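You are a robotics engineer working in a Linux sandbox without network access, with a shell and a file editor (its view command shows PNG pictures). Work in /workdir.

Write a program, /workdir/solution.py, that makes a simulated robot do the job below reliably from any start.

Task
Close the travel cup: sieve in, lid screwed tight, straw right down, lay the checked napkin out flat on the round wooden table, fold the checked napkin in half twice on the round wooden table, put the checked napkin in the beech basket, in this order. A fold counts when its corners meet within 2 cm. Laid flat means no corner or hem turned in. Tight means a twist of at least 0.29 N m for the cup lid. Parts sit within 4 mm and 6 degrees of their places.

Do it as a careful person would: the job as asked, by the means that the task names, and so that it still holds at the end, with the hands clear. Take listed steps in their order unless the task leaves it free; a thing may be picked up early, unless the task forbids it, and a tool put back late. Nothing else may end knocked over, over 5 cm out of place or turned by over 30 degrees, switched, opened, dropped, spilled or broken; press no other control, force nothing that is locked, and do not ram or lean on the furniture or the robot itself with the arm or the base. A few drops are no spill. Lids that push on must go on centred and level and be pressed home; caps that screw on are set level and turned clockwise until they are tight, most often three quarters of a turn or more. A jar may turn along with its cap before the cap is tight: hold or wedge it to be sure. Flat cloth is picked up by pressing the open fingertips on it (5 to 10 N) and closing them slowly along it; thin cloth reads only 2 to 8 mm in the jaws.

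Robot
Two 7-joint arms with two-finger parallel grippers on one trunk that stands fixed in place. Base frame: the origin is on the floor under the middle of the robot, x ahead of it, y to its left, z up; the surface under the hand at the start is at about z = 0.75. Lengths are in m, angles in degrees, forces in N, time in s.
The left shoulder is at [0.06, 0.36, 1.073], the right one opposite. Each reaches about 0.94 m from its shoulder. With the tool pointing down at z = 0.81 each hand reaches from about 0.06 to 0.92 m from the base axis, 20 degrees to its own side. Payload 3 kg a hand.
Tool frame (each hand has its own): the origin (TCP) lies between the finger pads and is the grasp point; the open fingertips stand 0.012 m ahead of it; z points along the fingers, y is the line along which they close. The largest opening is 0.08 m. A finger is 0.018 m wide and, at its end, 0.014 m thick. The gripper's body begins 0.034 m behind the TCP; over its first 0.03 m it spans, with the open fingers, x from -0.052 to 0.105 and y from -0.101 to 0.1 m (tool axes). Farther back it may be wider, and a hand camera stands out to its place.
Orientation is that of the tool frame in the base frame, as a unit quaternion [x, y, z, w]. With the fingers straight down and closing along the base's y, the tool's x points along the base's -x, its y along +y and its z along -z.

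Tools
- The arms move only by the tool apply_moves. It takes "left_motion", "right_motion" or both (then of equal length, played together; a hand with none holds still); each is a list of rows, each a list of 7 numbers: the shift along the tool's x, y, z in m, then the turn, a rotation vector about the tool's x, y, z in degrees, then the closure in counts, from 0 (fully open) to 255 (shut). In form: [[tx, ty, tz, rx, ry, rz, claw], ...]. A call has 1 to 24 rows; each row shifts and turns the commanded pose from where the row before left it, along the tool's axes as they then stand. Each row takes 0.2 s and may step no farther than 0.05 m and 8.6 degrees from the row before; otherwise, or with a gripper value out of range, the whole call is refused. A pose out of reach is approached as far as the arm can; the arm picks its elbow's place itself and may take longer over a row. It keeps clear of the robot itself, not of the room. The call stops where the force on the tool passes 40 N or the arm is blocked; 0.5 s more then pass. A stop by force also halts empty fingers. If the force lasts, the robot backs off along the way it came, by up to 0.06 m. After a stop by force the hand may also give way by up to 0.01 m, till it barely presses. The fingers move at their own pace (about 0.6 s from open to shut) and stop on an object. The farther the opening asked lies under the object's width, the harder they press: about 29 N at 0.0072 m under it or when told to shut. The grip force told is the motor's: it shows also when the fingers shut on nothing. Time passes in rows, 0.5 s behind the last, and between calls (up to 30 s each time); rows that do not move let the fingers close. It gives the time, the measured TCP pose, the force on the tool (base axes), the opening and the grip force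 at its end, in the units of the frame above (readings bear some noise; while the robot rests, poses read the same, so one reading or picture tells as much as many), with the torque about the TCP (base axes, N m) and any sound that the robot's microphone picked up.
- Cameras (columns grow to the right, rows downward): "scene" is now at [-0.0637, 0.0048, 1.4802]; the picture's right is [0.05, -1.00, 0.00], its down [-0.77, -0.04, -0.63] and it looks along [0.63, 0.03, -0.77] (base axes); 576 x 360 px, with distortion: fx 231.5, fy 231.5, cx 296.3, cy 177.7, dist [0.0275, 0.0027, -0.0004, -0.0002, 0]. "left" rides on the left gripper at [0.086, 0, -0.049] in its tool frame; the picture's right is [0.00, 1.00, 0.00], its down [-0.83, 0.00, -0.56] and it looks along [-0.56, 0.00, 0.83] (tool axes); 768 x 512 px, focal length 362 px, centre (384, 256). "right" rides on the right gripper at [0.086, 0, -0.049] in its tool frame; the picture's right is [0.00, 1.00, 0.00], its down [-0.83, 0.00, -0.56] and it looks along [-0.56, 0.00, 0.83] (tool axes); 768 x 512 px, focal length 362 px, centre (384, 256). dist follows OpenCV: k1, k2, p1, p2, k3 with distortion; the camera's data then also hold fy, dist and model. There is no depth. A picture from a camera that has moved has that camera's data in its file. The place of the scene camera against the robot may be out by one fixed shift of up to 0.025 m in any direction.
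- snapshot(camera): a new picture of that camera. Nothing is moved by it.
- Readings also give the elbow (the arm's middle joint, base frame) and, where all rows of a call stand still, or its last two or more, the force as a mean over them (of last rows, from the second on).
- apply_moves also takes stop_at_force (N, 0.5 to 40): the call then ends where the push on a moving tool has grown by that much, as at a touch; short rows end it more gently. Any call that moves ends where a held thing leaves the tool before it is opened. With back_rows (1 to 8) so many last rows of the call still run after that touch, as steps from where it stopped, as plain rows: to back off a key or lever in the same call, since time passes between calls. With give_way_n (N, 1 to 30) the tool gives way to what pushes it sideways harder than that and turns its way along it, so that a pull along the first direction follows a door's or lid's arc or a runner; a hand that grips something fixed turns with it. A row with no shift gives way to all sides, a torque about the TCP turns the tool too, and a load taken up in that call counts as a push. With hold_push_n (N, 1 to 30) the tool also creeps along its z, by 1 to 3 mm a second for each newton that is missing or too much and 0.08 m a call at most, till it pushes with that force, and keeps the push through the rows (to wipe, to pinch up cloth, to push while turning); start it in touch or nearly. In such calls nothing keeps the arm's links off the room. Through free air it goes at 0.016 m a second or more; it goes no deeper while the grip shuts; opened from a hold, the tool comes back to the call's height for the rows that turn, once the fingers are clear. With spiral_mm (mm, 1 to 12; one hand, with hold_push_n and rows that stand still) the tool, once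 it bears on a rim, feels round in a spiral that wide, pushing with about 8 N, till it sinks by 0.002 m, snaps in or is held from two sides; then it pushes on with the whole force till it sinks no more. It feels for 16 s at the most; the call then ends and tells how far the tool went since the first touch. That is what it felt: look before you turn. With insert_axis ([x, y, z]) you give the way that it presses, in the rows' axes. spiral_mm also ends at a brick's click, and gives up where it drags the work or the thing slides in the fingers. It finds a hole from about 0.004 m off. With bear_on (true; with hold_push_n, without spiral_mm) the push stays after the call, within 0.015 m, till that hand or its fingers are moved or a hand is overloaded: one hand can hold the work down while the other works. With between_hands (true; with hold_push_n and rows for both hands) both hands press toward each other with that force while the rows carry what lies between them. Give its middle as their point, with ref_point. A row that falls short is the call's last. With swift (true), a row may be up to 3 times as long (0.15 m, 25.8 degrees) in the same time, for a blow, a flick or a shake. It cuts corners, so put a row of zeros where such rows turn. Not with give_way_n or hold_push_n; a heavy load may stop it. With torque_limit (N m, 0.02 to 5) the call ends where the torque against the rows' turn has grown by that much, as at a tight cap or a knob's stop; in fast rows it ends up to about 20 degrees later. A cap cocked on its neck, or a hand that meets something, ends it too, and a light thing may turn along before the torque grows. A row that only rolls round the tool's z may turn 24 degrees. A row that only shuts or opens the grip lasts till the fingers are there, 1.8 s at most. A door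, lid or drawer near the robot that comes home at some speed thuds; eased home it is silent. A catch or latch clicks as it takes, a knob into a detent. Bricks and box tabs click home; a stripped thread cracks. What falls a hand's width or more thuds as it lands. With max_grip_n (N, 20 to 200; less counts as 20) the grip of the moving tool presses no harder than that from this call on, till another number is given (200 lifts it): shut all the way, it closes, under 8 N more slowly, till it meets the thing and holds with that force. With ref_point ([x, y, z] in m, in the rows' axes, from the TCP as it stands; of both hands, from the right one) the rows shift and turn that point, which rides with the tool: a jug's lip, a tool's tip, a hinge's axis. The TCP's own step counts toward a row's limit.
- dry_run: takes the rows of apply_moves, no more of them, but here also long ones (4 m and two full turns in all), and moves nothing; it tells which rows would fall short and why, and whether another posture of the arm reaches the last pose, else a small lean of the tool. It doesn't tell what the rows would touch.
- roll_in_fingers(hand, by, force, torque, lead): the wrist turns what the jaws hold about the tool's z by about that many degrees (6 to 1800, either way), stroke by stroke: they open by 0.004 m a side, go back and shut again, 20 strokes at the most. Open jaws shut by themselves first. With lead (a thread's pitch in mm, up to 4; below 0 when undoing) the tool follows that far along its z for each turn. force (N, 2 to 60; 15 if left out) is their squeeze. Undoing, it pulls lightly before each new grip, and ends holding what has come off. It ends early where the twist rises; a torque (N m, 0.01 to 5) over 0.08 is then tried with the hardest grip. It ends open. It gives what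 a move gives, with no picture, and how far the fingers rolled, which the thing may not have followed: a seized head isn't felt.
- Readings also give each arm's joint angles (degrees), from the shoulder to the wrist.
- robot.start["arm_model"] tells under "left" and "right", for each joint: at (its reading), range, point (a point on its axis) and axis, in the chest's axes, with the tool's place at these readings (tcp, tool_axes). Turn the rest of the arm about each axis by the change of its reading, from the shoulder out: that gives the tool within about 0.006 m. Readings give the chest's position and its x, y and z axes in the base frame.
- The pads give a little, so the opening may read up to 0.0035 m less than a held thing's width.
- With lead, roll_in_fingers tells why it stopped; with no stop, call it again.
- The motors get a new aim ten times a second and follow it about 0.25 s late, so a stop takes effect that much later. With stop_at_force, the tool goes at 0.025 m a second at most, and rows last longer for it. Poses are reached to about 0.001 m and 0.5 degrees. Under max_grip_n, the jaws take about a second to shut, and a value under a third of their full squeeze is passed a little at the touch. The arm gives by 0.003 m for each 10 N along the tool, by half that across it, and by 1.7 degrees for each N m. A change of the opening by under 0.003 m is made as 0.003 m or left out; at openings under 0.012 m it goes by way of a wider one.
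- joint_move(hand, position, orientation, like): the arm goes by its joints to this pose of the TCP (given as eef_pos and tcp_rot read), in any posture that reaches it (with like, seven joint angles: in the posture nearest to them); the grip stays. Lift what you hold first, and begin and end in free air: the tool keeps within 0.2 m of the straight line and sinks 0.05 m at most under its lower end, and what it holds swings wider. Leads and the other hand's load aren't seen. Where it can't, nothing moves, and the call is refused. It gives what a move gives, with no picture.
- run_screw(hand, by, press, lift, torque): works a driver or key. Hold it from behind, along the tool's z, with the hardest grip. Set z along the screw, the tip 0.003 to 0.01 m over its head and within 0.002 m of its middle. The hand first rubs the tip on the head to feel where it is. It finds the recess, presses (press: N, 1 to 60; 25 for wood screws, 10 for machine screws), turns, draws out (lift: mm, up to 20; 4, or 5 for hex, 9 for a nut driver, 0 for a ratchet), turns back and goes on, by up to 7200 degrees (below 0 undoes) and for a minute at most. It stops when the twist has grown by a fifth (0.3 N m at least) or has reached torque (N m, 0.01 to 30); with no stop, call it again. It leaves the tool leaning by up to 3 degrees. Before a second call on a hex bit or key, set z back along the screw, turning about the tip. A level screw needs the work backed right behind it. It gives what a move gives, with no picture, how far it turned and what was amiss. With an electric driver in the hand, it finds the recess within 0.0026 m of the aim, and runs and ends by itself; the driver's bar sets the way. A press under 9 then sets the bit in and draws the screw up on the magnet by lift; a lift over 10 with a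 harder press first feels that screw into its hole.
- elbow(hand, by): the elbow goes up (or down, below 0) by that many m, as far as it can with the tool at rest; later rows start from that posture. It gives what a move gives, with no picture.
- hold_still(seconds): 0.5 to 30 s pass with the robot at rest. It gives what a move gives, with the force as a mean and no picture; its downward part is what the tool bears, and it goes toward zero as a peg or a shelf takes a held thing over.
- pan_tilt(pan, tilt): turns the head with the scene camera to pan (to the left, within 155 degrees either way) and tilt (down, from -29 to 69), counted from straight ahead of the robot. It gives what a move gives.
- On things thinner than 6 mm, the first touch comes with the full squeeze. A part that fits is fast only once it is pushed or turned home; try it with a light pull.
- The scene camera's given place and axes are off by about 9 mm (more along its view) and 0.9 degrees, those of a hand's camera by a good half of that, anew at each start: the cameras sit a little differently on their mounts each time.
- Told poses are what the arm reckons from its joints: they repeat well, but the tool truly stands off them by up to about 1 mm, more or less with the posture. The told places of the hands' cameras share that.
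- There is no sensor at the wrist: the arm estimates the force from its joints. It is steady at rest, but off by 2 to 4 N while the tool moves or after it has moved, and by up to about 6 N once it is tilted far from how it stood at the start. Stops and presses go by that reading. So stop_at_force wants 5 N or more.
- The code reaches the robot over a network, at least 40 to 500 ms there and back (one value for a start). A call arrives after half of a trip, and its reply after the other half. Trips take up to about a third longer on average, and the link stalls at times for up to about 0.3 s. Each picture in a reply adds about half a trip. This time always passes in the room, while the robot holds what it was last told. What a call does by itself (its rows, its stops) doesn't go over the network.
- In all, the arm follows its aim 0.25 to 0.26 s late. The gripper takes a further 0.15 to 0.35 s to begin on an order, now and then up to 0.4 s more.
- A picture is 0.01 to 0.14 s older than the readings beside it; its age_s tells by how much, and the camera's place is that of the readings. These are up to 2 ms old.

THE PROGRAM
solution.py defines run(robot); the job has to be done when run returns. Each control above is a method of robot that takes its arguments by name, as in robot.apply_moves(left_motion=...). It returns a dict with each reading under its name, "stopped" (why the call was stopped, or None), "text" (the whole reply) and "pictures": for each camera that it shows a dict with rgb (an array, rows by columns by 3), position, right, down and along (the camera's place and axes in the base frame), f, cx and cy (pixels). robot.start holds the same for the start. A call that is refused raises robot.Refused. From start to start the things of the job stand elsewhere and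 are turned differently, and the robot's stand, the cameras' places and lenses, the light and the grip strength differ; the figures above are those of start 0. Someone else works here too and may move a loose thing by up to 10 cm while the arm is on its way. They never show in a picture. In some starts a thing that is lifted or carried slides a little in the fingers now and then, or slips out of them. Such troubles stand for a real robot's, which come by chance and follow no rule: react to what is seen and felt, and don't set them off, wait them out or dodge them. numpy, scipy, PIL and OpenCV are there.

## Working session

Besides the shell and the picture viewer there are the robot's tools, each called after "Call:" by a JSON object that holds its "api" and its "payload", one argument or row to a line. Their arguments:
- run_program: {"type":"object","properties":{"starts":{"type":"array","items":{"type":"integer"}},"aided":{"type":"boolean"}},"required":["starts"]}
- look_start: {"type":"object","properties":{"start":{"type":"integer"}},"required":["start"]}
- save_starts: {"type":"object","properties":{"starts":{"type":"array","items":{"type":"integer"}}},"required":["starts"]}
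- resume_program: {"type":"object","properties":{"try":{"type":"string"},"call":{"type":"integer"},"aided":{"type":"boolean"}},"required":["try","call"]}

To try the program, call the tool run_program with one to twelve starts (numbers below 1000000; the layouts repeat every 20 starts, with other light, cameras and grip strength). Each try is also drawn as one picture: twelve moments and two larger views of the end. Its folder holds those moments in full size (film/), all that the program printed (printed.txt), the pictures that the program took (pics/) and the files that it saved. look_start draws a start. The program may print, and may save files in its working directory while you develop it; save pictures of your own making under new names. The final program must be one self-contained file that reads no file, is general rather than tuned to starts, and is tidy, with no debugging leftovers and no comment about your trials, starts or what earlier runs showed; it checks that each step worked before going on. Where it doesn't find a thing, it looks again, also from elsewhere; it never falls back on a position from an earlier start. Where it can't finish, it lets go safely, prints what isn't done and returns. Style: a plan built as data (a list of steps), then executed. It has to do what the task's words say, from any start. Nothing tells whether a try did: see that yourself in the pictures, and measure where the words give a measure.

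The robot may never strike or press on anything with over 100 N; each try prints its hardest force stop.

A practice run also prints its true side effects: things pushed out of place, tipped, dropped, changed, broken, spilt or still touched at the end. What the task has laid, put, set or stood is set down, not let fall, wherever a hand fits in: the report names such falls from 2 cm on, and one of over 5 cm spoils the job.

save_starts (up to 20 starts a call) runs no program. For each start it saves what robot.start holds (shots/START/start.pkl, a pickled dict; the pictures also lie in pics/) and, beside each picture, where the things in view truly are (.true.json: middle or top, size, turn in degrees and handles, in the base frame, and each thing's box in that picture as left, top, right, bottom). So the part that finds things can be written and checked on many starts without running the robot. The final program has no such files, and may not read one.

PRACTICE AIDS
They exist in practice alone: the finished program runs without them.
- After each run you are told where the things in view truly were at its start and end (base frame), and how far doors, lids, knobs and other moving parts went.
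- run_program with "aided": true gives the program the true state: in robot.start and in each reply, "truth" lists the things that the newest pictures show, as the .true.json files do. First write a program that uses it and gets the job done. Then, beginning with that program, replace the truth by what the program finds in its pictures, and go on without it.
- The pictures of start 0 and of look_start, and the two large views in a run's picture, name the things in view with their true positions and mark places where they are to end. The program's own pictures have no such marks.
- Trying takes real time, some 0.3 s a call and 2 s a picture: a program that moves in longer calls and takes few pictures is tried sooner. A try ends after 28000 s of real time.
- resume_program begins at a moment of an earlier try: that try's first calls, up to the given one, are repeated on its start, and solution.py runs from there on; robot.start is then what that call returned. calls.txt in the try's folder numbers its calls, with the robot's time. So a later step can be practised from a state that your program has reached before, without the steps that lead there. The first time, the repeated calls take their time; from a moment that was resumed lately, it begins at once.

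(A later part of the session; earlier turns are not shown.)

```bash
cd /workdir; wc -l src/*.py solution.py; cat src/g_cup.py
```

```text
    87 src/a_head.py
   266 src/b_vision.py
    63 src/c_things.py
   158 src/d_napkin.py
   246 src/e_arms.py
   140 src/f_scene.py
   313 src/g_cup.py
   698 src/h_cloth.py
    57 src/y_plan.py
    76 src/z_practice.py
  2028 solution.py
  4132 total

# ---------------------------------------------------------------- the cup's steps

# How far under its top a part is gripped, the opening before and the width after, the force, and the azimuth liked.
Grip = namedtuple("Grip", "depth opening width force azimuth")
GRIPS = {"sieve": Grip(-0.003, 0.07, 0.045, 20, 320), "lid": Grip(0.005, OPEN, 0.060, 200, 335),
         "straw": Grip(0.019, 0.04, 0.0074, 20, 270)}
SEATED = {"sieve": TRAY_FLOOR + 0.135, "lid": TRAY_FLOOR + 0.142, "straw": TRAY_FLOOR + 0.194}
CUP_WIDTH, CUP_WAIST, THREAD_PITCH = 0.052, TRAY_FLOOR + 0.064, 0.004
TIGHT = 0.5  # N m; what the task asks and the readings' error on top


class CupWork:
    """Puts the cup together with the right hand; the left one holds it against the turning and watches the straw."""

    def __init__(self, arms, scene):
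        self.arms, self.scene = arms, scene
        self.held, self.taken_from, self.side, self.twist = None, None, None, 0.0
        self.cup_home, self.doubted = None, np.zeros(3)

    # -- picking up

    def room(self, name, grasp):
        """How near the hand comes to the other things on its way down to a grasp."""
        obstacles = self.scene.obstacles(name, *(["block"] if name == "straw" else []))
        return min(clearance(obstacles, dict(grasp, to=grasp["to"] + z * UP)) for z in np.arange(0, 0.2, 0.025))

    def grasp(self, name):
        """The waypoint for gripping a part that keeps the hand clearest of the other things.

        The hand leans only about the line along which it closes, so that the part stays upright.
        """
        grip, grasps = GRIPS[name], []
        place = self.scene.place(name) - grip.depth * UP
        for lean, azimuth in itertools.product((0, -12, 12), range(105, 380, 5)):
            pose = reaching("right", place + 0.05 * UP, azimuth, unit(azimuth), 0.004, lean * unit(azimuth))
            if length(pose["lean"]) < 30 and spare_reach("right", pose) >= 0.004:
                grasps.append(dict(pose, to=place, jaws=grip.opening))
        if not grasps:
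            raise Failed(f"the {name} is out of reach")
        return max(grasps, key=lambda grasp: min(self.room(name, grasp), 0.008) - 2e-4 * length(grasp["lean"])
                   - 1e-5 * abs(grasp["azimuth"] - grip.azimuth))

    def search(self, name):
        """Look for a part from farther off and from other sides."""
        for distance, azimuth, lean in ((0.30, 190, 0), (0.34, 280, 0), (0.45, 160, 20)):
            view = self.scene.view_from("right", looking_at(self.scene.place(name), distance, azimuth, lean))
            if self.scene.refind([view], name, 0.16):
                return
        raise Failed(f"the {name} is not to be seen standing")

    def hover(self, name):
        """Bring the open right hand over a thing and see just where it stands."""
        scene = self.scene
        for _ in range(4):
            before = scene.place(name)
            over = dict(to=before, azimuth=335, lean=LEVEL, jaws=OPEN) if name in scene.in_cup else self.grasp(name)
            view = scene.view_from("right", dict(over, z=max(0.96, before[2] + 0.04)))
            if not scene.refind([view], name):
                self.search(name)
            elif length(scene.place(name) - before) < 0.012:
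                for other in {"sieve", "lid", scene.in_cup[-1]} - {name, *scene.in_cup[:-1]}:
                    scene.refind([view], other, needed=0.8)
                return
        raise Failed(f"the {name} does not stay in one place")

    def expect(self, name):
        """Make sure that a part still stands where it was seen, unless a doubt about that place has proved wrong."""
        place = self.scene.place(name)
        found = find([self.scene.view("right")], name, place, 0.01, place[2])
        if found.support[0] < (0.33 if name == "lid" else 0.5) or length((found.pose[:3] - place)[:2]) > 0.006:
            doubted, self.doubted = self.doubted, place
            if length(doubted - place) > 0.004:
                raise Failed(f"the {name} has moved")

    def holds(self, name):
        return abs(self.arms.width("right") - GRIPS[name].width) < 0.003

    def pick(self, name):
        arms = self.arms
        self.hover(name)
        if self.room(name, self.grasp(name)) < 0.002 and name != "straw":
            self.make_room()
            self.hover(name)
        grasp = self.grasp(name)
        self.scene.travel("right", dict(grasp, z=self.scene.place(name)[2] + 0.025), dict(rows=2))
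        self.expect(name)
        arms.go("right", grasp, dict(rows=2), stop_at_force=7)
        if name != "straw":  # its top is now out of the camera's sight
            self.expect(name)
        arms.go("right", dict(jaws=0), max_grip_n=GRIPS[name].force)
        if not self.holds(name):
            raise Failed(f"the {name} does not sit right in the jaws")
        self.held, self.taken_from = name, grasp
        self.carry(dict(by=0.045 * UP), step=0.015)

    def carry(self, *way, **options):
        self.arms.go("right", *way, dict(rows=2), **options)
        if not self.holds(self.held):
            raise Failed(f"the {self.held} has slipped out")

    def lower(self, z, force=7):
        """Lower the right hand gently toward a height; returns whether it touched on the way."""
        stop = self.arms.feel({"right": [dict(z=z)]}, step=0.01, stop_at_force=force)
        if not self.holds(self.held):
            raise Failed(f"the {self.held} has slipped out")
        return bool(stop)

    def release(self):
        self.arms.go("right", dict(jaws=GRIPS[self.held].opening))
        self.held = None
        self.arms.go("right", dict(z=max(0.97, self.arms.aim["right"][2] + 0.06)), dict(rows=2))

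    # -- the sieve and the lid

    def seat(self, name):
        """Set a part on top of the cup."""
        arms, scene, base = self.arms, self.scene, self.scene.in_cup[-1]
        self.pick(name)
        aside = -0.06 * unit(self.taken_from["azimuth"])
        height, touches = 1.0, 0
        for _ in range(10):
            self.carry(dict(z=height), dict(to=at(scene.place(base) + aside, height)))
            view = scene.view("right")
            part, support = trace([view], name, arms.place("right") + GRIPS[name].depth * UP, 1.5)
            if support[0] < 0.5 or not scene.refind([view], base, 0.15):
                height = 1.1 if height < 1.05 else 1.02
                continue
            if length(part[3:5]) > 3.5:
                self.carry(dict(lean=arms.aim["right"][4:6] + (part[4], -part[3])))
                continue
            hang = arms.place("right") - part[:3] + 0.001 * np.sqrt(touches) * unit(137 * touches)
            seat, height, touches = at(scene.place(base), SEATED[name]) + hang, 1.0, touches + 1
            self.carry(dict(to=seat + 0.06 * UP), dict(to=seat + 0.036 * UP))
            if self.lower(seat[2] - 0.012) and arms.place("right")[2] < seat[2] + 0.007:
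                scene.poses[name][:3] = seat - hang
                return self.release()
        raise Failed(f"the {name} does not go onto the cup")

    def is_seated(self, name):
        scene = self.scene
        if not scene.refind([view := scene.view("right")], name):
            return False
        found = trace([view], name, scene.place(name), 1.5)
        if length(found.pose[3:5]) > 5 or length((found.pose[:3] - scene.place("cup"))[:2]) > 0.008:
            return False
        scene.in_cup.append(name)
        return True

    def from_side(self, back, z):
        """The waypoint of the left hand, lying level and facing the cup, that far back from it."""
        return dict(to=at(self.scene.place("cup") - back * unit(self.side), z), azimuth=self.side,
                    lean=90 * unit(self.side))

    def side_door(self):
        """The waypoint by which the left hand gets into and out of lying level."""
        return dict(to=at(self.scene.place("cup") + (-0.14, 0.26, 0), 1.0), azimuth=60, lean=85 * unit(60), jaws=OPEN)

    def hold_cup(self, z):
        """Take the cup from the side with the left hand, while the right one watches it from above."""
        arms, top = self.arms, self.scene.in_cup[-1]
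        self.hover(top)
        obstacles, entering, room = self.scene.obstacles("tray", *self.scene.in_cup), self.side is None, {}
        for self.side in (-10, -25, -40, -55):
            room[self.side] = min(0.01, *(clearance(obstacles, self.from_side(back, z)) for back in (0, 0.04, 0.08)))
        self.side = max(room, key=room.get)
        arms.go("right", dict(to=at(self.scene.place(top), 0.96), azimuth=self.side + 360))
        arms.go("left", *[self.side_door()] * entering, self.from_side(0.15, 0.9))
        for back, options in ((0.11, {}), (0.06, {}), (0.0, dict(stop_at_force=7))):
            self.expect(top)
            arms.go("left", self.from_side(back, z), **options)
        self.expect(top)
        arms.go("left", dict(jaws=0), max_grip_n=200)
        if abs(arms.width("left") - CUP_WIDTH) > 0.004:
            raise Failed("the cup does not sit right in the jaws")
        self.scene.refind([self.scene.view("right")], top, 0.02)

    def shift_cup(self, toward=None):
        """Move the held cup a little on the tray: toward a place, or else away from the other things."""
        scene = self.scene
        shifts = circles(*((radius, 0) for radius in np.linspace(0, 0.033, 8)))
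        spots = scene.place("cup") + shifts
        gaps = length((scene.obstacles("tray", *scene.in_cup) - spots[:, None])[..., :2]).min(1)
        worth = gaps if toward is None else 2 * np.minimum(gaps, 0.04) - length(spots - toward)
        shift = shifts[np.argmax(worth - 10 * np.maximum(scene.outside("tray", spots) + 0.034, 0))]
        self.arms.go("left", dict(by=0.003 * UP), dict(by=shift), dict(by=-0.003 * UP), dict(rows=2), step=0.008)
        scene.note("cup", scene.poses["cup"] + np.r_[shift, 0, 0, 0])

    def make_room(self):
        """Move the cup out of the way till its lid is on."""
        self.hold_cup(CUP_WAIST + 0.012)
        self.cup_home = self.scene.place("cup") if self.cup_home is None else self.cup_home
        self.shift_cup()
        self.leave_cup()
        self.park_left()

    def leave_cup(self):
        """Open the left hand and draw it back to where it sees the lid's spout."""
        if self.side is not None and self.arms.place("left")[2] < 0.88:
            self.arms.go("left", dict(jaws=OPEN))
            self.arms.go("left", dict(by=-0.08 * unit(self.side)), step=0.012)
            self.arms.go("left", dict(by=-0.06 * unit(self.side), z=0.935))

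    def park_left(self):
        if self.side is not None:
            self.arms.go("left", dict(self.side_door(), z=1.02), PARK["left"])
            self.side = None

    def tighten(self):
        """Turn on by small steps and take the twist from both hands at rest; returns whether it is enough."""
        for _ in range(7):
            self.arms.feel({"right": [dict(turn=-0.7), dict(rows=3)]})
            self.twist = abs(self.arms.state["right_ft_torque"][2] - self.arms.state["left_ft_torque"][2]) / 2
            if self.twist >= TIGHT:
                return True
        return False

    def screw_lid(self):
        arms, stroke, self.twist = self.arms, 60, 0.0
        self.hold_cup(CUP_WAIST)
        place, drop = self.scene.place("lid") - GRIPS["lid"].depth * UP, THREAD_PITCH * stroke / 360 * UP
        for turned in range(10):
            arms.go("right", dict(azimuth=self.side + 390, lean=LEVEL, jaws=OPEN))
            arms.go("right", dict(to=place - min(turned, 4) * drop))
            arms.go("right", dict(jaws=0), max_grip_n=200)
            stop = arms.feel({"right": [dict(turn=-stroke, by=-drop)]}, turn=3, torque_limit=0.4)
            tight = stop and self.tighten()
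            arms.go("right", dict(jaws=OPEN))
            if tight:
                break
        arms.go("right", dict(z=0.98))
        if self.cup_home is not None:
            self.shift_cup(self.cup_home)
        self.leave_cup()
        self.scene.poses["lid"][2] = SEATED["lid"] - 0.003

    def is_lid_tight(self):
        return self.twist >= TIGHT and self.scene.refind([self.scene.view("right")], "lid")

    # -- the straw

    def straw_tip(self, near):
        """Where the held straw's tip is, if both cameras show it; each is set right by how it sees the lid."""
        scene, views = self.scene, {hand: self.scene.view(hand) for hand in HANDS}
        before = scene.place("lid")
        if not scene.refind([views["right"]], "lid"):
            raise Failed("the cup is not to be seen")
        if length(scene.place("lid") - before) > 0.012:
            return None
        for view in views.values():
            view.position = view.position + scene.place("lid") - trace([view], "lid", scene.place("lid")).pose[:3]
        views["left"].shades[orange] = views["left"].shade(standout)  # from the side, a glint can take its colour away
        places = np.vstack([grid(near + z * UP, 0.03, 0.0015) for z in np.arange(-0.014, 0.009, 0.002)])
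        tip = straw_end(views.values(), places, normed(self.arms.place("right") - places))
        found = fit(views.values(), SHAPES["straw tip"], np.r_[tip, 0, 0, 0], [0.003, 0.003, 0.003, 1, 1, 0])
        return found.pose[:3] if found.support.min() >= 0.5 else None

    def aim_straw(self, hang, gap):
        """Bring the straw upright with its tip that far over the spout; returns the way from the tip to the hand."""
        arms, tip = self.arms, None
        for looks in range(8):
            spout = self.scene.place("lid") + (LID_HEIGHT - LID_SKIRT) * UP
            if tip is None:
                watching = self.from_side(0.14 + 0.015 * (looks % 2), 0.935 - 0.015 * (looks % 3))
                arms.move({"left": [watching, dict(rows=2)], "right": [dict(to=spout + gap * UP + hang), dict(rows=2)]})
            tip = self.straw_tip(arms.place("right") - hang)
            if tip is None:
                continue
            hang, miss = arms.place("right") - tip, at(self.scene.place("lid"), spout[2] + gap) - tip
            if length(hang[:2]) > 0.007:
                self.carry(dict(lean=arms.aim["right"][4:6] + np.degrees(hang[:2] / hang[2]), by=miss - at(hang)))
                hang = length(hang) * UP
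            elif length(miss[:2]) > 0.0007 + 0.00015 * looks:
                self.carry(dict(by=miss))
            else:
                return hang
        raise Failed("the straw cannot be brought over the spout")

    def insert_straw(self):
        arms, scene, gap = self.arms, self.scene, 0.024
        self.pick("straw")
        hang, away = (STRAW_LENGTH - GRIPS["straw"].depth) * UP, at(scene.place("straw") - scene.place("lid"))
        spout = scene.place("lid")[2] + LID_HEIGHT - LID_SKIRT
        self.carry(dict(to=at(scene.place("lid") + 0.07 * normed(away), spout + gap) + hang), step=0.025)
        for _ in range(4):
            hang = self.aim_straw(hang, gap)
            bottom = SEATED["straw"] - STRAW_LENGTH + hang[2]
            if not self.lower(spout - 0.012 + hang[2], 5):
                self.expect("lid")
                if self.lower(bottom - 0.012, 8) and arms.place("right")[2] < bottom + 0.006:
                    scene.poses["straw"][:3] = at(scene.place("lid"), SEATED["straw"])
                    return self.release()
            self.carry(dict(z=spout + gap + hang[2]), step=0.015)
        raise Failed("the straw does not go down")

    def is_straw_down(self):
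        found = find([self.scene.view("right")], "straw", self.scene.place("lid"), 0.03, SEATED["straw"])
        if found.support[0] < 0.6 or length((found.pose[:3] - self.scene.place("lid"))[:2]) > 0.005:
            return False
        self.scene.in_cup.append("straw")
        self.park_left()
        return True

    def let_go(self):
        """Put a held part back where it came from and clear the hands."""
        arms, high = self.arms, 1.1 if self.held == "straw" else 1.0
        if self.held and self.holds(self.held):
            home = dict(self.taken_from, jaws=0)
            arms.go("right", dict(z=high), dict(home, to=at(home["to"], high)), dict(home, by=0.05 * UP))
            arms.feel({"right": [dict(home, by=-0.003 * UP)]}, stop_at_force=7)
        self.held = None
        arms.feel({"right": [dict(jaws=OPEN), dict(rows=3), dict(z=max(arms.aim["right"][2], 0.98))]})
        self.leave_cup()
```

```bash
cd /workdir; cat src/e_arms.py
```

```text
# ---------------------------------------------------------------- the arms
#
# A waypoint is a dict. "to" and "z" give the grasp point and "by" shifts it; "azimuth" is the direction in which
# the hand's camera stands out and "turn" changes it; "lean" is the level vector, in degrees, toward which the
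# fingers lean from straight down; "jaws" is the opening; "rows" is the least number of rows to take.

SHOULDER = {"left": np.array([0.06, 0.36, 1.073]), "right": np.array([0.06, -0.36, 1.073])}
MID_AZIMUTH = {"left": 100.0, "right": 240.0}
CAMERA_PLACE, CAMERA_TILT = np.array([0.086, 0.0, -0.049]), 34.2
OPEN, LEVEL = 0.08, np.zeros(3)
LEANS = sorted(range(-35, 66), key=abs)
PARK = {"left": dict(to=(0.42, 0.30, 1.08), azimuth=110, lean=LEVEL, jaws=OPEN),
        "right": dict(to=(0.50, -0.55, 1.08), azimuth=200, lean=LEVEL, jaws=OPEN)}
# Joint angles of the right arm: its elbow up as usual, out of the left arm's way, and inward for the table's edge.
ELBOW_UP, ELBOW_OUT = [0, 0, 0, 135, 0, 55, -90], [-85, 40, 55, 145, -80, 40, -41]
ELBOW_IN = [5, 20, -50, 148, 90, 65, -72]
STRAIGHT = 26  # the angle of an elbow at which its arm reaches farthest


def tool_axes(azimuth, lean):
    upright = np.stack([unit(azimuth), unit(azimuth - 90), -UP], 1)
    return cv2.Rodrigues(np.radians([lean[1], -lean[0], 0.0]))[0] @ upright


def hand_boxes(jaws):
    """The hand as boxes in the tool's axes, each with its least and greatest x, y and z; the last four are fingers."""
    y = jaws / 2
    return np.array([[-.031, .031, -.102, .102, -.11, -.034], [-.053, 0, -.019, .019, -.085, -.043],
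                     [.068, .106, -.016, .016, -.075, -.034], [0, .08, -.008, .008, -.10, -.05],
                     [-.046, .046, -.02, .02, -.3, -.1], [-.036, .036, -.036, .036, -.3, -.1],
                     [-.02, .02, -.046, .046, -.3, -.1],
                     [-.01, .01, y, y + .015, -.01, .012], [-.012, .012, y, y + .026, -.034, -.008],
                     [-.01, .01, -y - .015, -y, -.01, .012], [-.012, .012, -y - .026, -y, -.034, -.008]])


def clearance(points, pose):
    """How near the hand at a full waypoint comes to any of the points, up to 3 cm; below zero inside it."""
    local = (points - pose["to"]) @ tool_axes(pose["azimuth"], pose["lean"])
    local = local[((local > (-0.085, -0.135, -0.33)) & (local < (0.14, 0.135, 0.045))).all(1), None]
    boxes = hand_boxes(pose.get("jaws", OPEN))
    return box_distance(np.maximum(boxes[:, 0::2] - local, local - boxes[:, 1::2])).min(initial=0.03)


def spare_reach(hand, pose):
    """How far the wrist at a full waypoint stays from the far and the near end of the arm's reach."""
    fingers = tool_axes(pose["azimuth"], pose["lean"])[:, 2]
    wrist = pose["to"] - 0.207 * fingers - SHOULDER[hand]
    along = wrist @ fingers
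    stretch = np.hypot(along, np.sqrt(max(wrist @ wrist - along ** 2, 0)) - 0.088)
    return min(0.719 - stretch, stretch - 0.215)


def reaching(hand, place, azimuth, toward=None, spare=0.008, lean=LEVEL):
    """The waypoint at a place with the least further lean, along `toward`, that leaves the arm reach to spare."""
    toward = normed(at(place - SHOULDER[hand])) if toward is None else toward
    best = (-np.inf, None)
    for angle in LEANS:
        pose = dict(to=place, azimuth=azimuth, lean=lean + angle * toward)
        best = max(best, (spare_reach(hand, pose), pose), key=lambda pair: pair[0])
        if best[0] >= spare:
            break
    return best[1]


def within_reach(hand, pose):
    """The waypoint, shifted level toward or away from the shoulder if the arm would not get there."""
    outward = normed(at(pose["to"] - SHOULDER[hand]))
    poses = [dict(pose, to=pose["to"] + 0.01 * shift * outward) for shift in sorted(range(-30, 20), key=abs)]
    return next((shifted for shifted in poses if spare_reach(hand, shifted) > 0.02), pose)


def looking_at(target, distance, azimuth, lean=0.0, above=12.0):
    """The waypoint from which the hand's camera sees the target that many degrees above its picture's middle."""
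    angle = np.radians(CAMERA_TILT - above)
    sight = CAMERA_PLACE + distance * np.array([-np.sin(angle), 0, np.cos(angle)])
    lean = lean * unit(azimuth)
    return dict(to=target - tool_axes(azimuth, lean) @ sight, azimuth=azimuth, lean=lean)


class Arms:
    """Leads the hands through waypoints and keeps track of what they were last told."""

    def __init__(self, robot):
        self.robot, self.state = robot, robot.start
        self.aim = {hand: self.measured(hand) for hand in HANDS}

    def place(self, hand):
        return np.array(self.state[hand + "_eef_pos"])

    def axes(self, hand):
        return Rotation.from_quat(self.state[hand + "_tcp_rot"]).as_matrix()

    def width(self, hand):
        return self.state[hand + "_width"]

    def measured(self, hand):
        """The hand's state as a vector: place, azimuth, lean and opening."""
        camera, _, fingers = self.axes(hand).T
        lean = normed(fingers[:2]) * np.degrees(np.arctan2(length(fingers[:2]), -fingers[2]))
        azimuth = heading(Rotation.from_rotvec([-lean[1], lean[0], 0], degrees=True).apply(camera))
        return np.r_[self.place(hand), wrap(azimuth, MID_AZIMUTH[hand]), lean, self.width(hand)]

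    def bodies(self, hand):
        """The corners of the hand's boxes, where they now are."""
        corners = [list(itertools.product(*box.reshape(3, 2))) for box in hand_boxes(self.width(hand))]
        return self.place(hand) + np.array(corners) @ self.axes(hand).T

    @staticmethod
    def waypoint(aim):
        return dict(to=aim[:3], azimuth=aim[3], lean=at(aim[4:6]), jaws=aim[6])

    @staticmethod
    def advanced(hand, before, way):
        """The aim at a waypoint; the hand leans further where the arm would not get there otherwise."""
        aim = before.copy()
        to = way.get("to", ())
        aim[:len(to)] = to
        aim[2] = way.get("z", aim[2])
        aim[:3] += way.get("by", 0)
        aim[3] = wrap(way.get("azimuth", aim[3]), MID_AZIMUTH[hand]) + way.get("turn", 0)
        aim[4:6] = way.get("lean", aim[4:6])[:2]
        aim[6] = way.get("jaws", aim[6])
        if length((aim - before)[:3]) > 0.005:
            aim[4:6] = reaching(hand, aim[:3], aim[3], spare=0.0025, lean=at(aim[4:6]))["lean"][:2]
        return aim

    def paths(self, ways, step=0.04, turn=8):
        """The aims, row by row, that take the hands through their waypoints together."""
        paths = {hand: [self.aim[hand]] for hand in ways}
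        for stage in itertools.zip_longest(*ways.values(), fillvalue={}):
            goals = [self.advanced(hand, paths[hand][-1], way) for hand, way in zip(ways, stage)]
            changes = np.array([goal - paths[hand][-1] for hand, goal in zip(ways, goals)])
            rows = max(max(way.get("rows", 1) for way in stage), length(changes[:, :3]).max() / step,
                       (np.abs(changes[:, 3]) + length(changes[:, 4:6])).max() / turn)
            for hand, goal in zip(ways, goals):
                paths[hand] += list(np.linspace(paths[hand][-1], goal, int(np.ceil(rows - 1e-6)) + 1)[1:])
        return paths

    @staticmethod
    def row(before, after):
        axes = tool_axes(before[3], before[4:6])
        turn = Rotation.from_matrix(axes.T @ tool_axes(after[3], after[4:6])).as_rotvec(degrees=True)
        return np.r_[axes.T @ (after - before)[:3], turn].tolist() + [round(255 * (1 - np.clip(after[6] / OPEN, 0, 1)))]

    def aim_after(self, hand, path, push):
        """What the hand is told once a call along this path has ended."""
        now, stop, aim = self.measured(hand), self.state["stopped"], path[-1].copy()
        if stop:
            row = re.search(r"row (\d+)", stop)
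            last = min(int(row.group(1)), len(path) - 1) if row else len(path) - 1
            aim, step = path[last].copy(), path[last] - path[last - 1]
            if "row's line" in stop and step[:3].any():
                aim[:6] += step[:6] * ((now - aim)[:3] @ step[:3]) / (step[:3] @ step[:3])
            else:
                aim[:6] = now[:6]
        elif push:
            fingers = tool_axes(aim[3], aim[4:6])[:, 2]
            aim[:3] += fingers * ((now - aim)[:3] @ fingers + 0.0003 * push)
        elif length(self.state[hand + "_force"]) < 8:
            for part, tolerance in ((slice(0, 3), 0.0016), (slice(3, 6), 1.0)):
                if np.abs(now - aim)[part].max() > tolerance:
                    aim[part] = now[part]
        return aim

    def feel(self, ways, step=0.04, turn=8, **options):
        """Move the hands, each through its list of waypoints; returns why they were stopped, or None."""
        return self.follow(self.paths(ways, step, turn), **options)

    def follow(self, paths, **options):
        for first in range(0, max(map(len, paths.values())) - 1, 24):
            parts = {hand: path[first:first + 25] for hand, path in paths.items()}
            motions = {hand + "_motion": list(map(self.row, part, part[1:])) for hand, part in parts.items()}
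            self.state = self.robot.apply_moves(**motions, **options)
            for hand, part in parts.items():
                self.aim[hand] = self.aim_after(hand, part, options.get("hold_push_n"))
            if self.state["stopped"]:
                return self.state["stopped"]
        return None

    def remainder(self, paths, pressing):
        """What is left of the paths after a stop; hands that are pressing go on at the height they have come to."""
        weights = np.array([1, 1, not pressing, 0.002, 0.002, 0.002, 1])
        gaps = sum(length((np.array(path) - self.aim[hand]) * weights) for hand, path in paths.items())
        done = np.nonzero(gaps < gaps.min() + 1e-5)[0][-1]
        rises = {hand: (self.aim[hand] - path[done]) * (weights == 0) for hand, path in paths.items()}
        return {hand: [self.aim[hand]] + [aim + rises[hand] for aim in path[done + 1:]] for hand, path in paths.items()}

    def press(self, ways, push, step=0.04, turn=8):
        """As `feel`, bearing down with that force all the way, and going on from wherever a jolt ends the move."""
        paths = self.paths(ways, step, turn)
        for _ in range(10):
            if not self.follow(paths, hold_push_n=push):
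                return
            paths = self.remainder(paths, True)
        raise Failed("the fingers keep catching on the cloth")

    def move(self, ways, step=0.04, turn=8, **options):
        """As `feel`, for moves that have to arrive. Cloth that settles between narrow jaws does not end them."""
        paths, narrow = self.paths(ways, step, turn), max(map(self.width, ways)) < 0.03
        stop = self.follow(paths, **options)
        if stop and narrow and "left the tool" in stop:
            stop = self.follow(self.remainder(paths, False), **options)
        if stop:
            raise Failed("a move was stopped: " + stop.split(";")[0])
        goals = {hand: path[-1] for hand, path in paths.items()}
        if any(self.unlock(hand, goal) for hand, goal in goals.items() if self.is_short(hand, goal)):
            self.feel({hand: [self.waypoint(goal)] for hand, goal in goals.items()})
        for hand, goal in goals.items():
            if self.is_short(hand, goal):
                raise Failed(f"the {hand} hand fell short of its place")

    def is_short(self, hand, aim):
        return length(self.place(hand) - aim[:3]) > 0.012

    def unlock(self, hand, aim):
        """An arm that has stretched past straight cannot draw back; bend it by its joints if its hand is free."""
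        angles = list(self.state[hand + "_joint angles"])
        locked = angles[3] < STRAIGHT and self.width(hand) > 0.03 and min(self.place(hand)[2], aim[2]) > TABLE + 0.09
        if locked:
            self.swing(hand, [angles[0], angles[1] - 25, 0, 60, 0, *angles[5:]], self.waypoint(aim))
        return locked

    def swing(self, hand, like, waypoint=None):
        """Bring an arm into the posture nearest to these joint angles, with its hand at or just over a waypoint."""
        goal = self.advanced(hand, self.aim[hand], waypoint or {})
        orientation = Rotation.from_matrix(tool_axes(goal[3], goal[4:6])).as_quat().tolist()
        for rise in (0, 0.02, 0.04, 0.06):
            with suppress(self.robot.Refused):
                position = (goal[:3] + rise * UP).tolist()
                self.state = self.robot.joint_move(hand=hand, position=position, orientation=orientation, like=like)
                self.aim[hand][:6] = self.measured(hand)[:6]
                return
        raise Failed(f"the {hand} arm finds no way into its posture")

    def go(self, hand, *way, **options):
        self.move({hand: way}, **options)

    def each(self, hands, *way, **options):
        """Move several hands through the same waypoints."""
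        self.move({hand: way for hand in hands}, **options)

    def rise(self, hands, z):
        """Raise hands that have been pressing; a jolt as they leave the table does not end the move."""
        if all(self.feel({hand: [dict(z=z)] for hand in hands}) for _ in range(3)):
            raise Failed("the fingers do not come off the table")
```

```bash
cd /workdir; sed -n 1,360p src/h_cloth.py
```

```text
# ---------------------------------------------------------------- the napkin's steps

TOUCH = TABLE + 0.016
HELD = TABLE + 0.028
HALF = NAPKIN / 2
BASKET_FLOOR = TABLE + 0.005
CRAMPED = 0.37  # nearer than this to its shoulder, a hand presses unsteadily


def square_outline(long, wide):
    corners = rectangle(long, wide, 0.001)
    return np.vstack([corners[::8], hull(corners, corners[:, :2], 40)[0]])


def side_lengths(quad):
    return length(quad - np.roll(quad, -1, 0))


def best_choice(cost, bounds):
    return differential_evolution(cost, bounds, popsize=8, maxiter=40, tol=0, atol=3e-5, polish=False, seed=0).x


def side_by_side(middle, z, azimuth, half, pitch=0.0, splay=0.0, **more):
    """Waypoints for both hands, abreast of each other and with their cameras outward.

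    `pitch` leans the fingers forward; `splay` leans the wrists apart, the right one 3 degrees less than the left.
    """
    forward, left = unit(azimuth), unit(azimuth + 90)
    leans = {"left": -splay * left, "right": max(splay - 3, 0) * left}
    return {hand: dict(to=at(middle + SIDE[hand] * half * left, z), azimuth=azimuth + 90 * SIDE[hand],
                       lean=pitch * forward + leans[hand], **more) for hand in HANDS}


def by_hand(*stages):
    """Turn stages that give each hand a waypoint into a list of waypoints for each hand."""
    return {hand: [stage[hand] for stage in stages] for hand in stages[0]}


class NapkinWork:
    """Flattens, folds and stows the napkin.

    The work is done in a lane: the free square of the table that lies nearest to the robot.
    """

    CORNER_INSET, DEEP_INSET, CORNER_SPAN = 0.018, 0.04, 0.04
    PINCH_INSET, PINCH_SPAN, PINCH_PUSH = 0.011, 0.049, 14
    END_INSET, END_SPAN, END_PUSH, END_TILT = 0.015, 0.078, 22, 0.7
    SHORT_FLAP, USUAL_FLAP, CARRY, LAY_INSET = 0.048, 0.069, 0.055, 0.013
    STAGGERS = (-0.026, 0.011)  # a left hand farther ahead than this drags the fold along
    LAYING = [(0, 0.35), (0, 0.325), (0.125, 0.2), (0.237, 0.095), (0.293, 0.05), (0.311, 0.035)]
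    TENT = [(0.1925, 0.198), (0.1925, 0.168), (0.142, 0.154), (0.122, 0.14), (0.09, 0.108), (0.058, 0.076),
            (0.027, 0.045), (0.009, 0.03), (0, 0.022)]
    STROKE_PUSH, DRAW_PUSH, DRAW_TILT = 14, 12, 0.8
    OVERHANG, EDGE_LEAN, EDGE_GAP = 0.044, 50, 0.012

    def __init__(self, arms, scene):
        self.arms, self.scene = arms, scene
        self.centre, self.azimuth, self.seen, self.white = None, 0.0, None, {}
        self.fold_azimuth, self.loose_corner, self.floor, self.elbow = 0.0, None, TABLE, ELBOW_UP

    # -- looking

    def lane(self, along, across=0.0, z=TABLE):
        return at(self.centre + along * unit(self.azimuth) + across * unit(self.azimuth + 90), z)

    def choose_lane(self):
        square, near = square_outline(NAPKIN, NAPKIN), self.scene.napkin_place if self.centre is None else self.centre

        def cost(choice):
            gap = self.scene.free(placed(square, np.r_[choice[:2], 0, 0, 0, choice[2]])).min()
            return -min(gap, 0.012) + 0.02 * length(choice[:2]) + 1e-4 * abs(choice[2])

        choice = best_choice(cost, [(near[0] - 0.15, near[0] + 0.15), (near[1] - 0.2, near[1] + 0.2), (-20, 20)])
        self.centre, self.azimuth = at(choice, TABLE), choice[2]

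    def napkin_in(self, view, height=0.001, near=None):
        others, colour = (self.scene.bodies().values(), pale) if self.floor == TABLE else ((), unwooden)
        return Napkin(view, self.scene.napkin_place if near is None else near, others, self.floor + height, colour)

    def look(self, target=None, distance=0.42, height=0.001):
        """Look down on the whole napkin with the right hand, from elsewhere if the first view misses some of it."""
        target = self.lane(0) if target is None else at(target, TABLE)
        self.keep_left_clear()
        self.set_elbow(ELBOW_UP)
        self.seen = None
        for farther in (0.0, 0.05, 0.12):
            sight = looking_at(target, distance + farther, self.azimuth + 180, 24, 10)
            view = self.scene.view_from("right", dict(sight, jaws=OPEN))
            for name in ("tray", "basket", "lid"):
                self.scene.watch(view, name)
            try:
                self.seen = self.napkin_in(view, height)
            except Failed:
                continue
            target = self.scene.napkin_place = self.seen.middle
            if self.seen.whole:
                break
        if self.seen is None:
            raise Failed("the napkin is not to be seen")
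        return self.seen

    def keep_left_clear(self):
        rest = self.lane(-0.15, 0.41, 1.0)
        if self.arms.place("left")[1] < rest[1] - 0.02:
            self.scene.travel("left", dict(to=rest, azimuth=90, lean=LEVEL, jaws=OPEN))

    def set_elbow(self, elbow):
        """Bring the right arm into a posture, unless it has that one and has not drifted far from it."""
        if elbow != self.elbow or abs(self.arms.state["right_joint angles"][2] - elbow[2]) > 70:
            self.scene.travel("right", dict(to=(0.47, -0.46, 1.0), azimuth=270, lean=LEVEL, jaws=OPEN))
            self.arms.swing("right", elbow)
            self.elbow = elbow

    # -- handling

    def land(self, spots, push=8):
        """Set the fingertips down on their spots."""
        for hand, spot in spots.items():
            self.scene.travel(hand, dict(spot, z=TABLE + 0.085))
        self.arms.feel({hand: [dict(z=spot["to"][2] + 0.02), dict(z=spot["to"][2], rows=2)]
                        for hand, spot in spots.items()})
        self.check_landing(spots, 0.012)
        self.arms.press({hand: [dict(rows=4)] for hand in spots}, push)
        self.check_landing(spots, 0.0045)

    def check_landing(self, hands, slack):
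        if max(self.arms.place(hand)[2] for hand in hands) > TOUCH + self.floor - TABLE + slack:
            raise Failed("something keeps the fingers off the table")

    def slide(self, spot, azimuth, jaws, *way):
        """Draw the cloth over the table under the right hand's fingertips."""
        self.land({"right": dict(to=at(spot, TOUCH), azimuth=azimuth, lean=LEVEL, jaws=jaws)})
        self.arms.press({"right": [*way, dict(rows=1)]}, 8.5, step=0.012, turn=4)
        self.arms.rise(["right"], TABLE + 0.07)

    def take_up(self, spots, closing, push):
        """Land, close the jaws along the cloth and lift it a little; `closing` gives a hand's next waypoints.

        Jaws that stick on a ridge of cloth ease off and close again. If a hand gets no hold, the cloth is put back.
        """
        arms = self.arms
        self.land(spots)
        for _ in range(4):
            if not arms.feel({hand: closing(hand) for hand in spots}, hold_push_n=push, max_grip_n=20):
                break
        arms.each(spots, dict(z=HELD, lean=LEVEL), dict(rows=2), max_grip_n=200)
        for hand in list(spots) * 2:
            if 0.008 < arms.width(hand) < 0.02:
                arms.go(hand, dict(z=TOUCH + 0.003, rows=2), dict(jaws=arms.width(hand) + 0.006), dict(jaws=0),
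                        dict(z=HELD, rows=2), dict(rows=2))
        if not self.holds_cloth(spots):
            self.spread(spots)
            raise Failed("the fingers get no hold on the cloth")

    def spread(self, spots):
        """Put the gathered cloth down and open the jaws along it, back to the spots where they landed."""
        arms = self.arms
        arms.move({hand: [dict(z=spot["to"][2] + 0.003, lean=spot["lean"], rows=2)] for hand, spot in spots.items()})
        arms.press({hand: [dict(rows=3), dict(to=spot["to"][:2], jaws=spot["jaws"], rows=10), dict(rows=2)]
                    for hand, spot in spots.items()}, 8)
        arms.rise(spots, TABLE + 0.07)

    def holds_cloth(self, hands=HANDS):
        return all(0.0008 < self.arms.width(hand) < 0.012 for hand in hands)

    def check_grip(self, hands=HANDS):
        if not self.holds_cloth(hands):
            raise Failed("the cloth has slipped out of the jaws")

    def scoop(self, hems, inward, span, push=12, tilt=2, z=TOUCH):
        """Take hems: one finger pins the cloth while the other comes from the bare table and gathers it."""
        def closing(hand):
            left = max(self.arms.width(hand) - 0.013, 0)
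            gather = dict(jaws=0.013 if left else 0, by=left / 2 * inward, rows=1 + int(left / 0.0045))
            return [gather, dict(jaws=0, by=0.004 * inward * (self.arms.width(hand) > 0.005)), dict(rows=2)]

        spots = {}
        for hand, hem in hems.items():
            spot = reaching(hand, at(hem + (span / 2 - 0.003) * inward, z), heading(inward) + 90 * SIDE[hand],
                            np.cross(inward, UP), 0.004)
            spots[hand] = dict(spot, lean=spot["lean"] + tilt * inward, jaws=span)
        self.take_up(spots, closing, push)

    def draw_top(self, hem):
        """Pin the lower layers at a hem with one finger and draw the top layer up to it with the other."""
        way, obstacles = min(hem.short - 0.004, 0.04), self.scene.obstacles()
        place = at(hem.place - (hem.short + 0.019) / 2 * hem.outward, TOUCH + 0.001 + self.floor - TABLE)
        spots = [reaching("right", place, heading(hem.outward) + turn, np.cross(hem.outward, UP), 0.004)
                 for turn in (-90, 90)]
        spots = [dict(spot, lean=spot["lean"] - self.DRAW_TILT * hem.outward, jaws=hem.short + 0.014) for spot in spots]
        spot = max(spots, key=lambda spot: min(clearance(obstacles, spot), 0.006)
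                   - 1e-5 * abs(wrap(spot["azimuth"] - MID_AZIMUTH["right"])))
        if clearance(obstacles, spot) > 0.003:
            self.land({"right": spot}, self.DRAW_PUSH)
            draw = dict(jaws=spot["jaws"] - way, by=way / 2 * hem.outward, rows=1 + int(way / 0.003))
            self.arms.feel({"right": [draw, dict(rows=2)]}, hold_push_n=self.DRAW_PUSH, max_grip_n=20)
            self.arms.go("right", dict(by=0.05 * UP))

    def even_out(self, hems):
        """Draw the top layer out wherever it ends short; `hems` looks how the layers meet."""
        for _ in range(3):
            hem = max(hems(), key=lambda hem: hem.short)
            if hem.short < 0.014:
                break
            self.draw_top(hem)

    def between_hands(self):
        """The middle between the hands, the direction square to their line, and half their spacing."""
        left, right = map(self.arms.place, HANDS)
        return (left + right) / 2, heading(left - right) - 90, length(left - right) / 2

    def carrying(self, keys, step, hinged=False):
        """Waypoints for both hands through keys of (middle, height, azimuth, half spacing), leaning as reach asks."""
        keys = np.array([np.r_[middle[:2], rest] for middle, *rest in keys])
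        ways = {hand: [] for hand in HANDS}
        for before, after in zip(keys, keys[1:]):
            count = 1 + int((length((after - before)[:3]) + 0.003 * abs(after - before)[3]) / step)
            for key in np.linspace(before, after, count + 1)[1:]:
                for hand, pose in side_by_side(at(key), *key[2:]).items():
                    ways[hand].append(reaching(hand, pose["to"], pose["azimuth"], unit(key[3]) if hinged else None))
        return ways

    def carry(self, *keys, step=0.025, hinged=False):
        self.arms.move(self.carrying(keys, step, hinged), step=1.5 * step)
        self.check_grip()

    def lift_off(self):
        self.arms.move({hand: [dict(by=0.05 * UP), dict(by=0.09 * UP + 0.04 * unit(self.azimuth + 135 * SIDE[hand]))]
                        for hand in HANDS})

    # -- laying it out flat

    def open_corner(self, napkin, hand, partner=None):
        """The open corner that suits a hand best; with a partner, one to the right of it along the same hem."""
        corners = [corner for corner in napkin.corners() if corner.doubt < 0.48]
        if partner is not None:
            corners = [corner for corner in corners if (corner.white_hems - partner.white_hems) % 2
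                       and (partner.tip - corner.tip) @ unit(self.azimuth + 90) > 0.2
                       and length(partner.tip - corner.tip) < NAPKIN + 0.02]
        if not corners:
            raise Failed("no corner of the napkin lies open")
        best = self.lane(-HALF, SIDE[hand] * HALF)
        return min(corners, key=lambda corner: length(corner.tip - best) + corner.doubt / 3)

    def draw_out(self, corner):
        """Draw a corner out of the heap, to where the left hand can take it."""
        spot, toward = corner.tip + 0.028 * unit(corner.inward), unit(self.azimuth + 105)
        way = 0.0
        while self.scene.free(spot + way * toward) > 0.03 and (way < 0.108 or spare_reach(
                "left", dict(to=spot + way * toward + 0.01 * UP, azimuth=60, lean=LEVEL)) < 0.012):
            way += 0.005
        self.slide(spot, corner.inward - 90, 0.012, dict(by=way * toward))

    def take_corner(self, hand, corner, inset):
        inward = corner.inward + 45 * SIDE[hand]
        self.scoop({hand: corner.tip + inset * unit(inward - 90 * SIDE[hand])}, unit(inward), self.CORNER_SPAN)

    def take_from_heap(self, napkin):
        """Give the hands two corners of the crumpled napkin; returns how far in from them they hold the hem."""
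        self.draw_out(self.open_corner(napkin, "left"))
        napkin = self.look()
        first = self.open_corner(napkin, "left")
        sight = looking_at(at(self.open_corner(napkin, "right", first).tip, TABLE), 0.30, self.azimuth + 230, 20, 8)
        self.scene.travel("right", dict(to=self.lane(-0.02, -0.2, 1.0), azimuth=self.azimuth + 230))
        self.take_corner("left", first, self.CORNER_INSET)
        for _ in range(3):
            second = self.open_corner(self.napkin_in(self.scene.view_from("right", sight)), "right", first)
            with suppress(Failed):
                self.take_corner("right", second, self.CORNER_INSET)
                break
        return self.CORNER_INSET, self.CORNER_INSET

    def take_near_corners(self, napkin):
        """The same for a napkin that lies open. The left hand holds farther in, so that a tucked tip hangs free."""
        insets = self.DEEP_INSET, self.CORNER_INSET
        self.scene.travel("right", dict(to=self.lane(-0.02, -0.2, 1.0), azimuth=self.azimuth + 230))
        for hand, tip, inset in zip(HANDS, napkin.quad(self.azimuth)[::-1], insets):
            own = [corner for corner in napkin.corners() if corner.doubt < 0.48 and length(corner.tip - tip) < 0.04]
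            self.take_corner(hand, own[0] if own else Corner(tip, self.azimuth - 45 * SIDE[hand], 0, 1.0), inset)
        return insets

    def drape(self, left_inset, right_inset):
        """Lift the held hem till the napkin hangs free, then lay it down from its far hem toward the robot."""
        arms, azimuth = self.arms, self.azimuth
        half, across = HALF - (left_inset + right_inset) / 2, (right_inset - left_inset) / 2
        middle, start, now = self.between_hands()
        top, apart = (self.lane(-0.06), TABLE + 0.37, azimuth), min(half - 0.012 - now, 0.02)
        self.check_grip()
        arms.move({hand: [dict(by=0.012 * UP + apart * unit(start + 90 * SIDE[hand]))] for hand in HANDS})
        self.carry((middle, HELD + 0.012, start, now + apart), (middle, TABLE + 0.055, start, now + apart),
                   (self.lane(-0.07), TABLE + 0.17, azimuth, half - 0.012), (*top, half - 0.012), step=0.03)
        arms.feel(self.carrying([(*top, half - 0.012), (*top, half + 0.002)], 0.025), stop_at_force=5)
        half, far = self.between_hands()[2] - 0.002, 0.175
        while spare_reach("left", reaching("left", self.lane(far, across + half, TABLE + 0.35), 90)) < 0.003:
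            far -= 0.005
        curve = [(self.lane(far - back, across), TABLE + height, azimuth, half) for back, height in self.LAYING]
        self.carry((*top, half), curve[0], step=0.03)
        arms.each(HANDS, dict(rows=3))
        self.carry(*curve)
        arms.each(HANDS, dict(jaws=0.06, by=-0.025 * unit(azimuth), rows=5), dict(rows=1), dict(z=TABLE + 0.06),
                  step=0.01)
        self.lift_off()

    def draw_smooth(self):
        """Draw the napkin by its far hem into the middle of the lane, and a little at least."""
        far_left, far_right = self.look().quad(self.azimuth)[:2]
        far, forward = (far_left + far_right) / 2, unit(self.azimuth)
        pull = self.lane(HALF) - far
        pull += max(0.02 - pull @ forward, 0) * forward
        skew = wrap(heading(far_left - far_right) - 90 - self.azimuth)
        self.slide(far - 0.03 * forward, self.azimuth + 180, OPEN, dict(by=at(pull), turn=-skew, rows=2))

    def flatten(self):
        self.choose_lane()
        napkin = self.look()
        take = self.take_near_corners if napkin.area > 0.8 * NAPKIN ** 2 else self.take_from_heap
        self.drape(*take(napkin))
        self.draw_smooth()

    def is_flat(self):
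        napkin = self.look()
        tips = np.array([corner.tip for corner in napkin.corners() if corner.doubt < 0.6]).reshape(-1, 3)
        quad = napkin.quad(self.azimuth)
        sharp = all(length(tips - corner).min(initial=1) < 0.0135 and napkin.bluntness(corner) < 0.0072
                    for corner in quad)
        return sharp and napkin.checks >= 98 and side_lengths(quad).min() > NAPKIN - 0.015

    # -- the first fold

    def midline_spots(self, napkin):
        """Where the hands pinch the two ends of the line that halves the napkin."""
        far_left, far_right, near_right, near_left = napkin.quad(self.azimuth)
        left, back = normed(far_left + near_left - far_right - near_right), normed(near_left - far_left)
        self.white = {"far": napkin.has_white_hem(-back), "left": napkin.has_white_hem(left)}
        ends = {}
        for hand, far, near in (("left", far_left, near_left), ("right", far_right, near_right)):
            outward, along = SIDE[hand] * left, normed(near - far)
            end = napkin.edge((far + near) / 2 - 0.04 * outward, outward)
            ends[hand] = end + seam(napkin.view, end, along, -outward, self.white["far"], napkin.others) * along
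        left = normed(ends["left"] - ends["right"])
        return {hand: dict(to=at(end - self.PINCH_INSET * SIDE[hand] * left, TOUCH + 0.001),
                           azimuth=heading(SIDE[hand] * left), lean=LEVEL, jaws=self.PINCH_SPAN)
                for hand, end in ends.items()}

    def margins(self, stages, obstacles):
        """The least reach to spare and the least room from the things about that the hands have at these waypoints."""
        poses = [pair for stage in stages for pair in stage.items()]
        return min(spare_reach(*pair) for pair in poses), min(clearance(obstacles, pose) for _, pose in poses)

    def tent_curve(self, along, across, skew):
        """The keys by which the napkin, hanging from its midline, is laid down that far from the usual place."""
        azimuth, end = self.azimuth + skew, self.lane(along - HALF + 0.0025, across)
        return [(end + ahead * unit(azimuth), TABLE + height, azimuth) for ahead, height in self.TENT]

    def tent_cost(self, along, across, skew, obstacles):
        curve = self.tent_curve(along, across, skew)
        end, _, azimuth = curve[-1]
        stages = [{hand: dict(reaching(hand, pose["to"], pose["azimuth"], unit(azimuth)), jaws=0)
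                   for hand, pose in side_by_side(*key, HALF - self.PINCH_INSET).items()} for key in curve]
```

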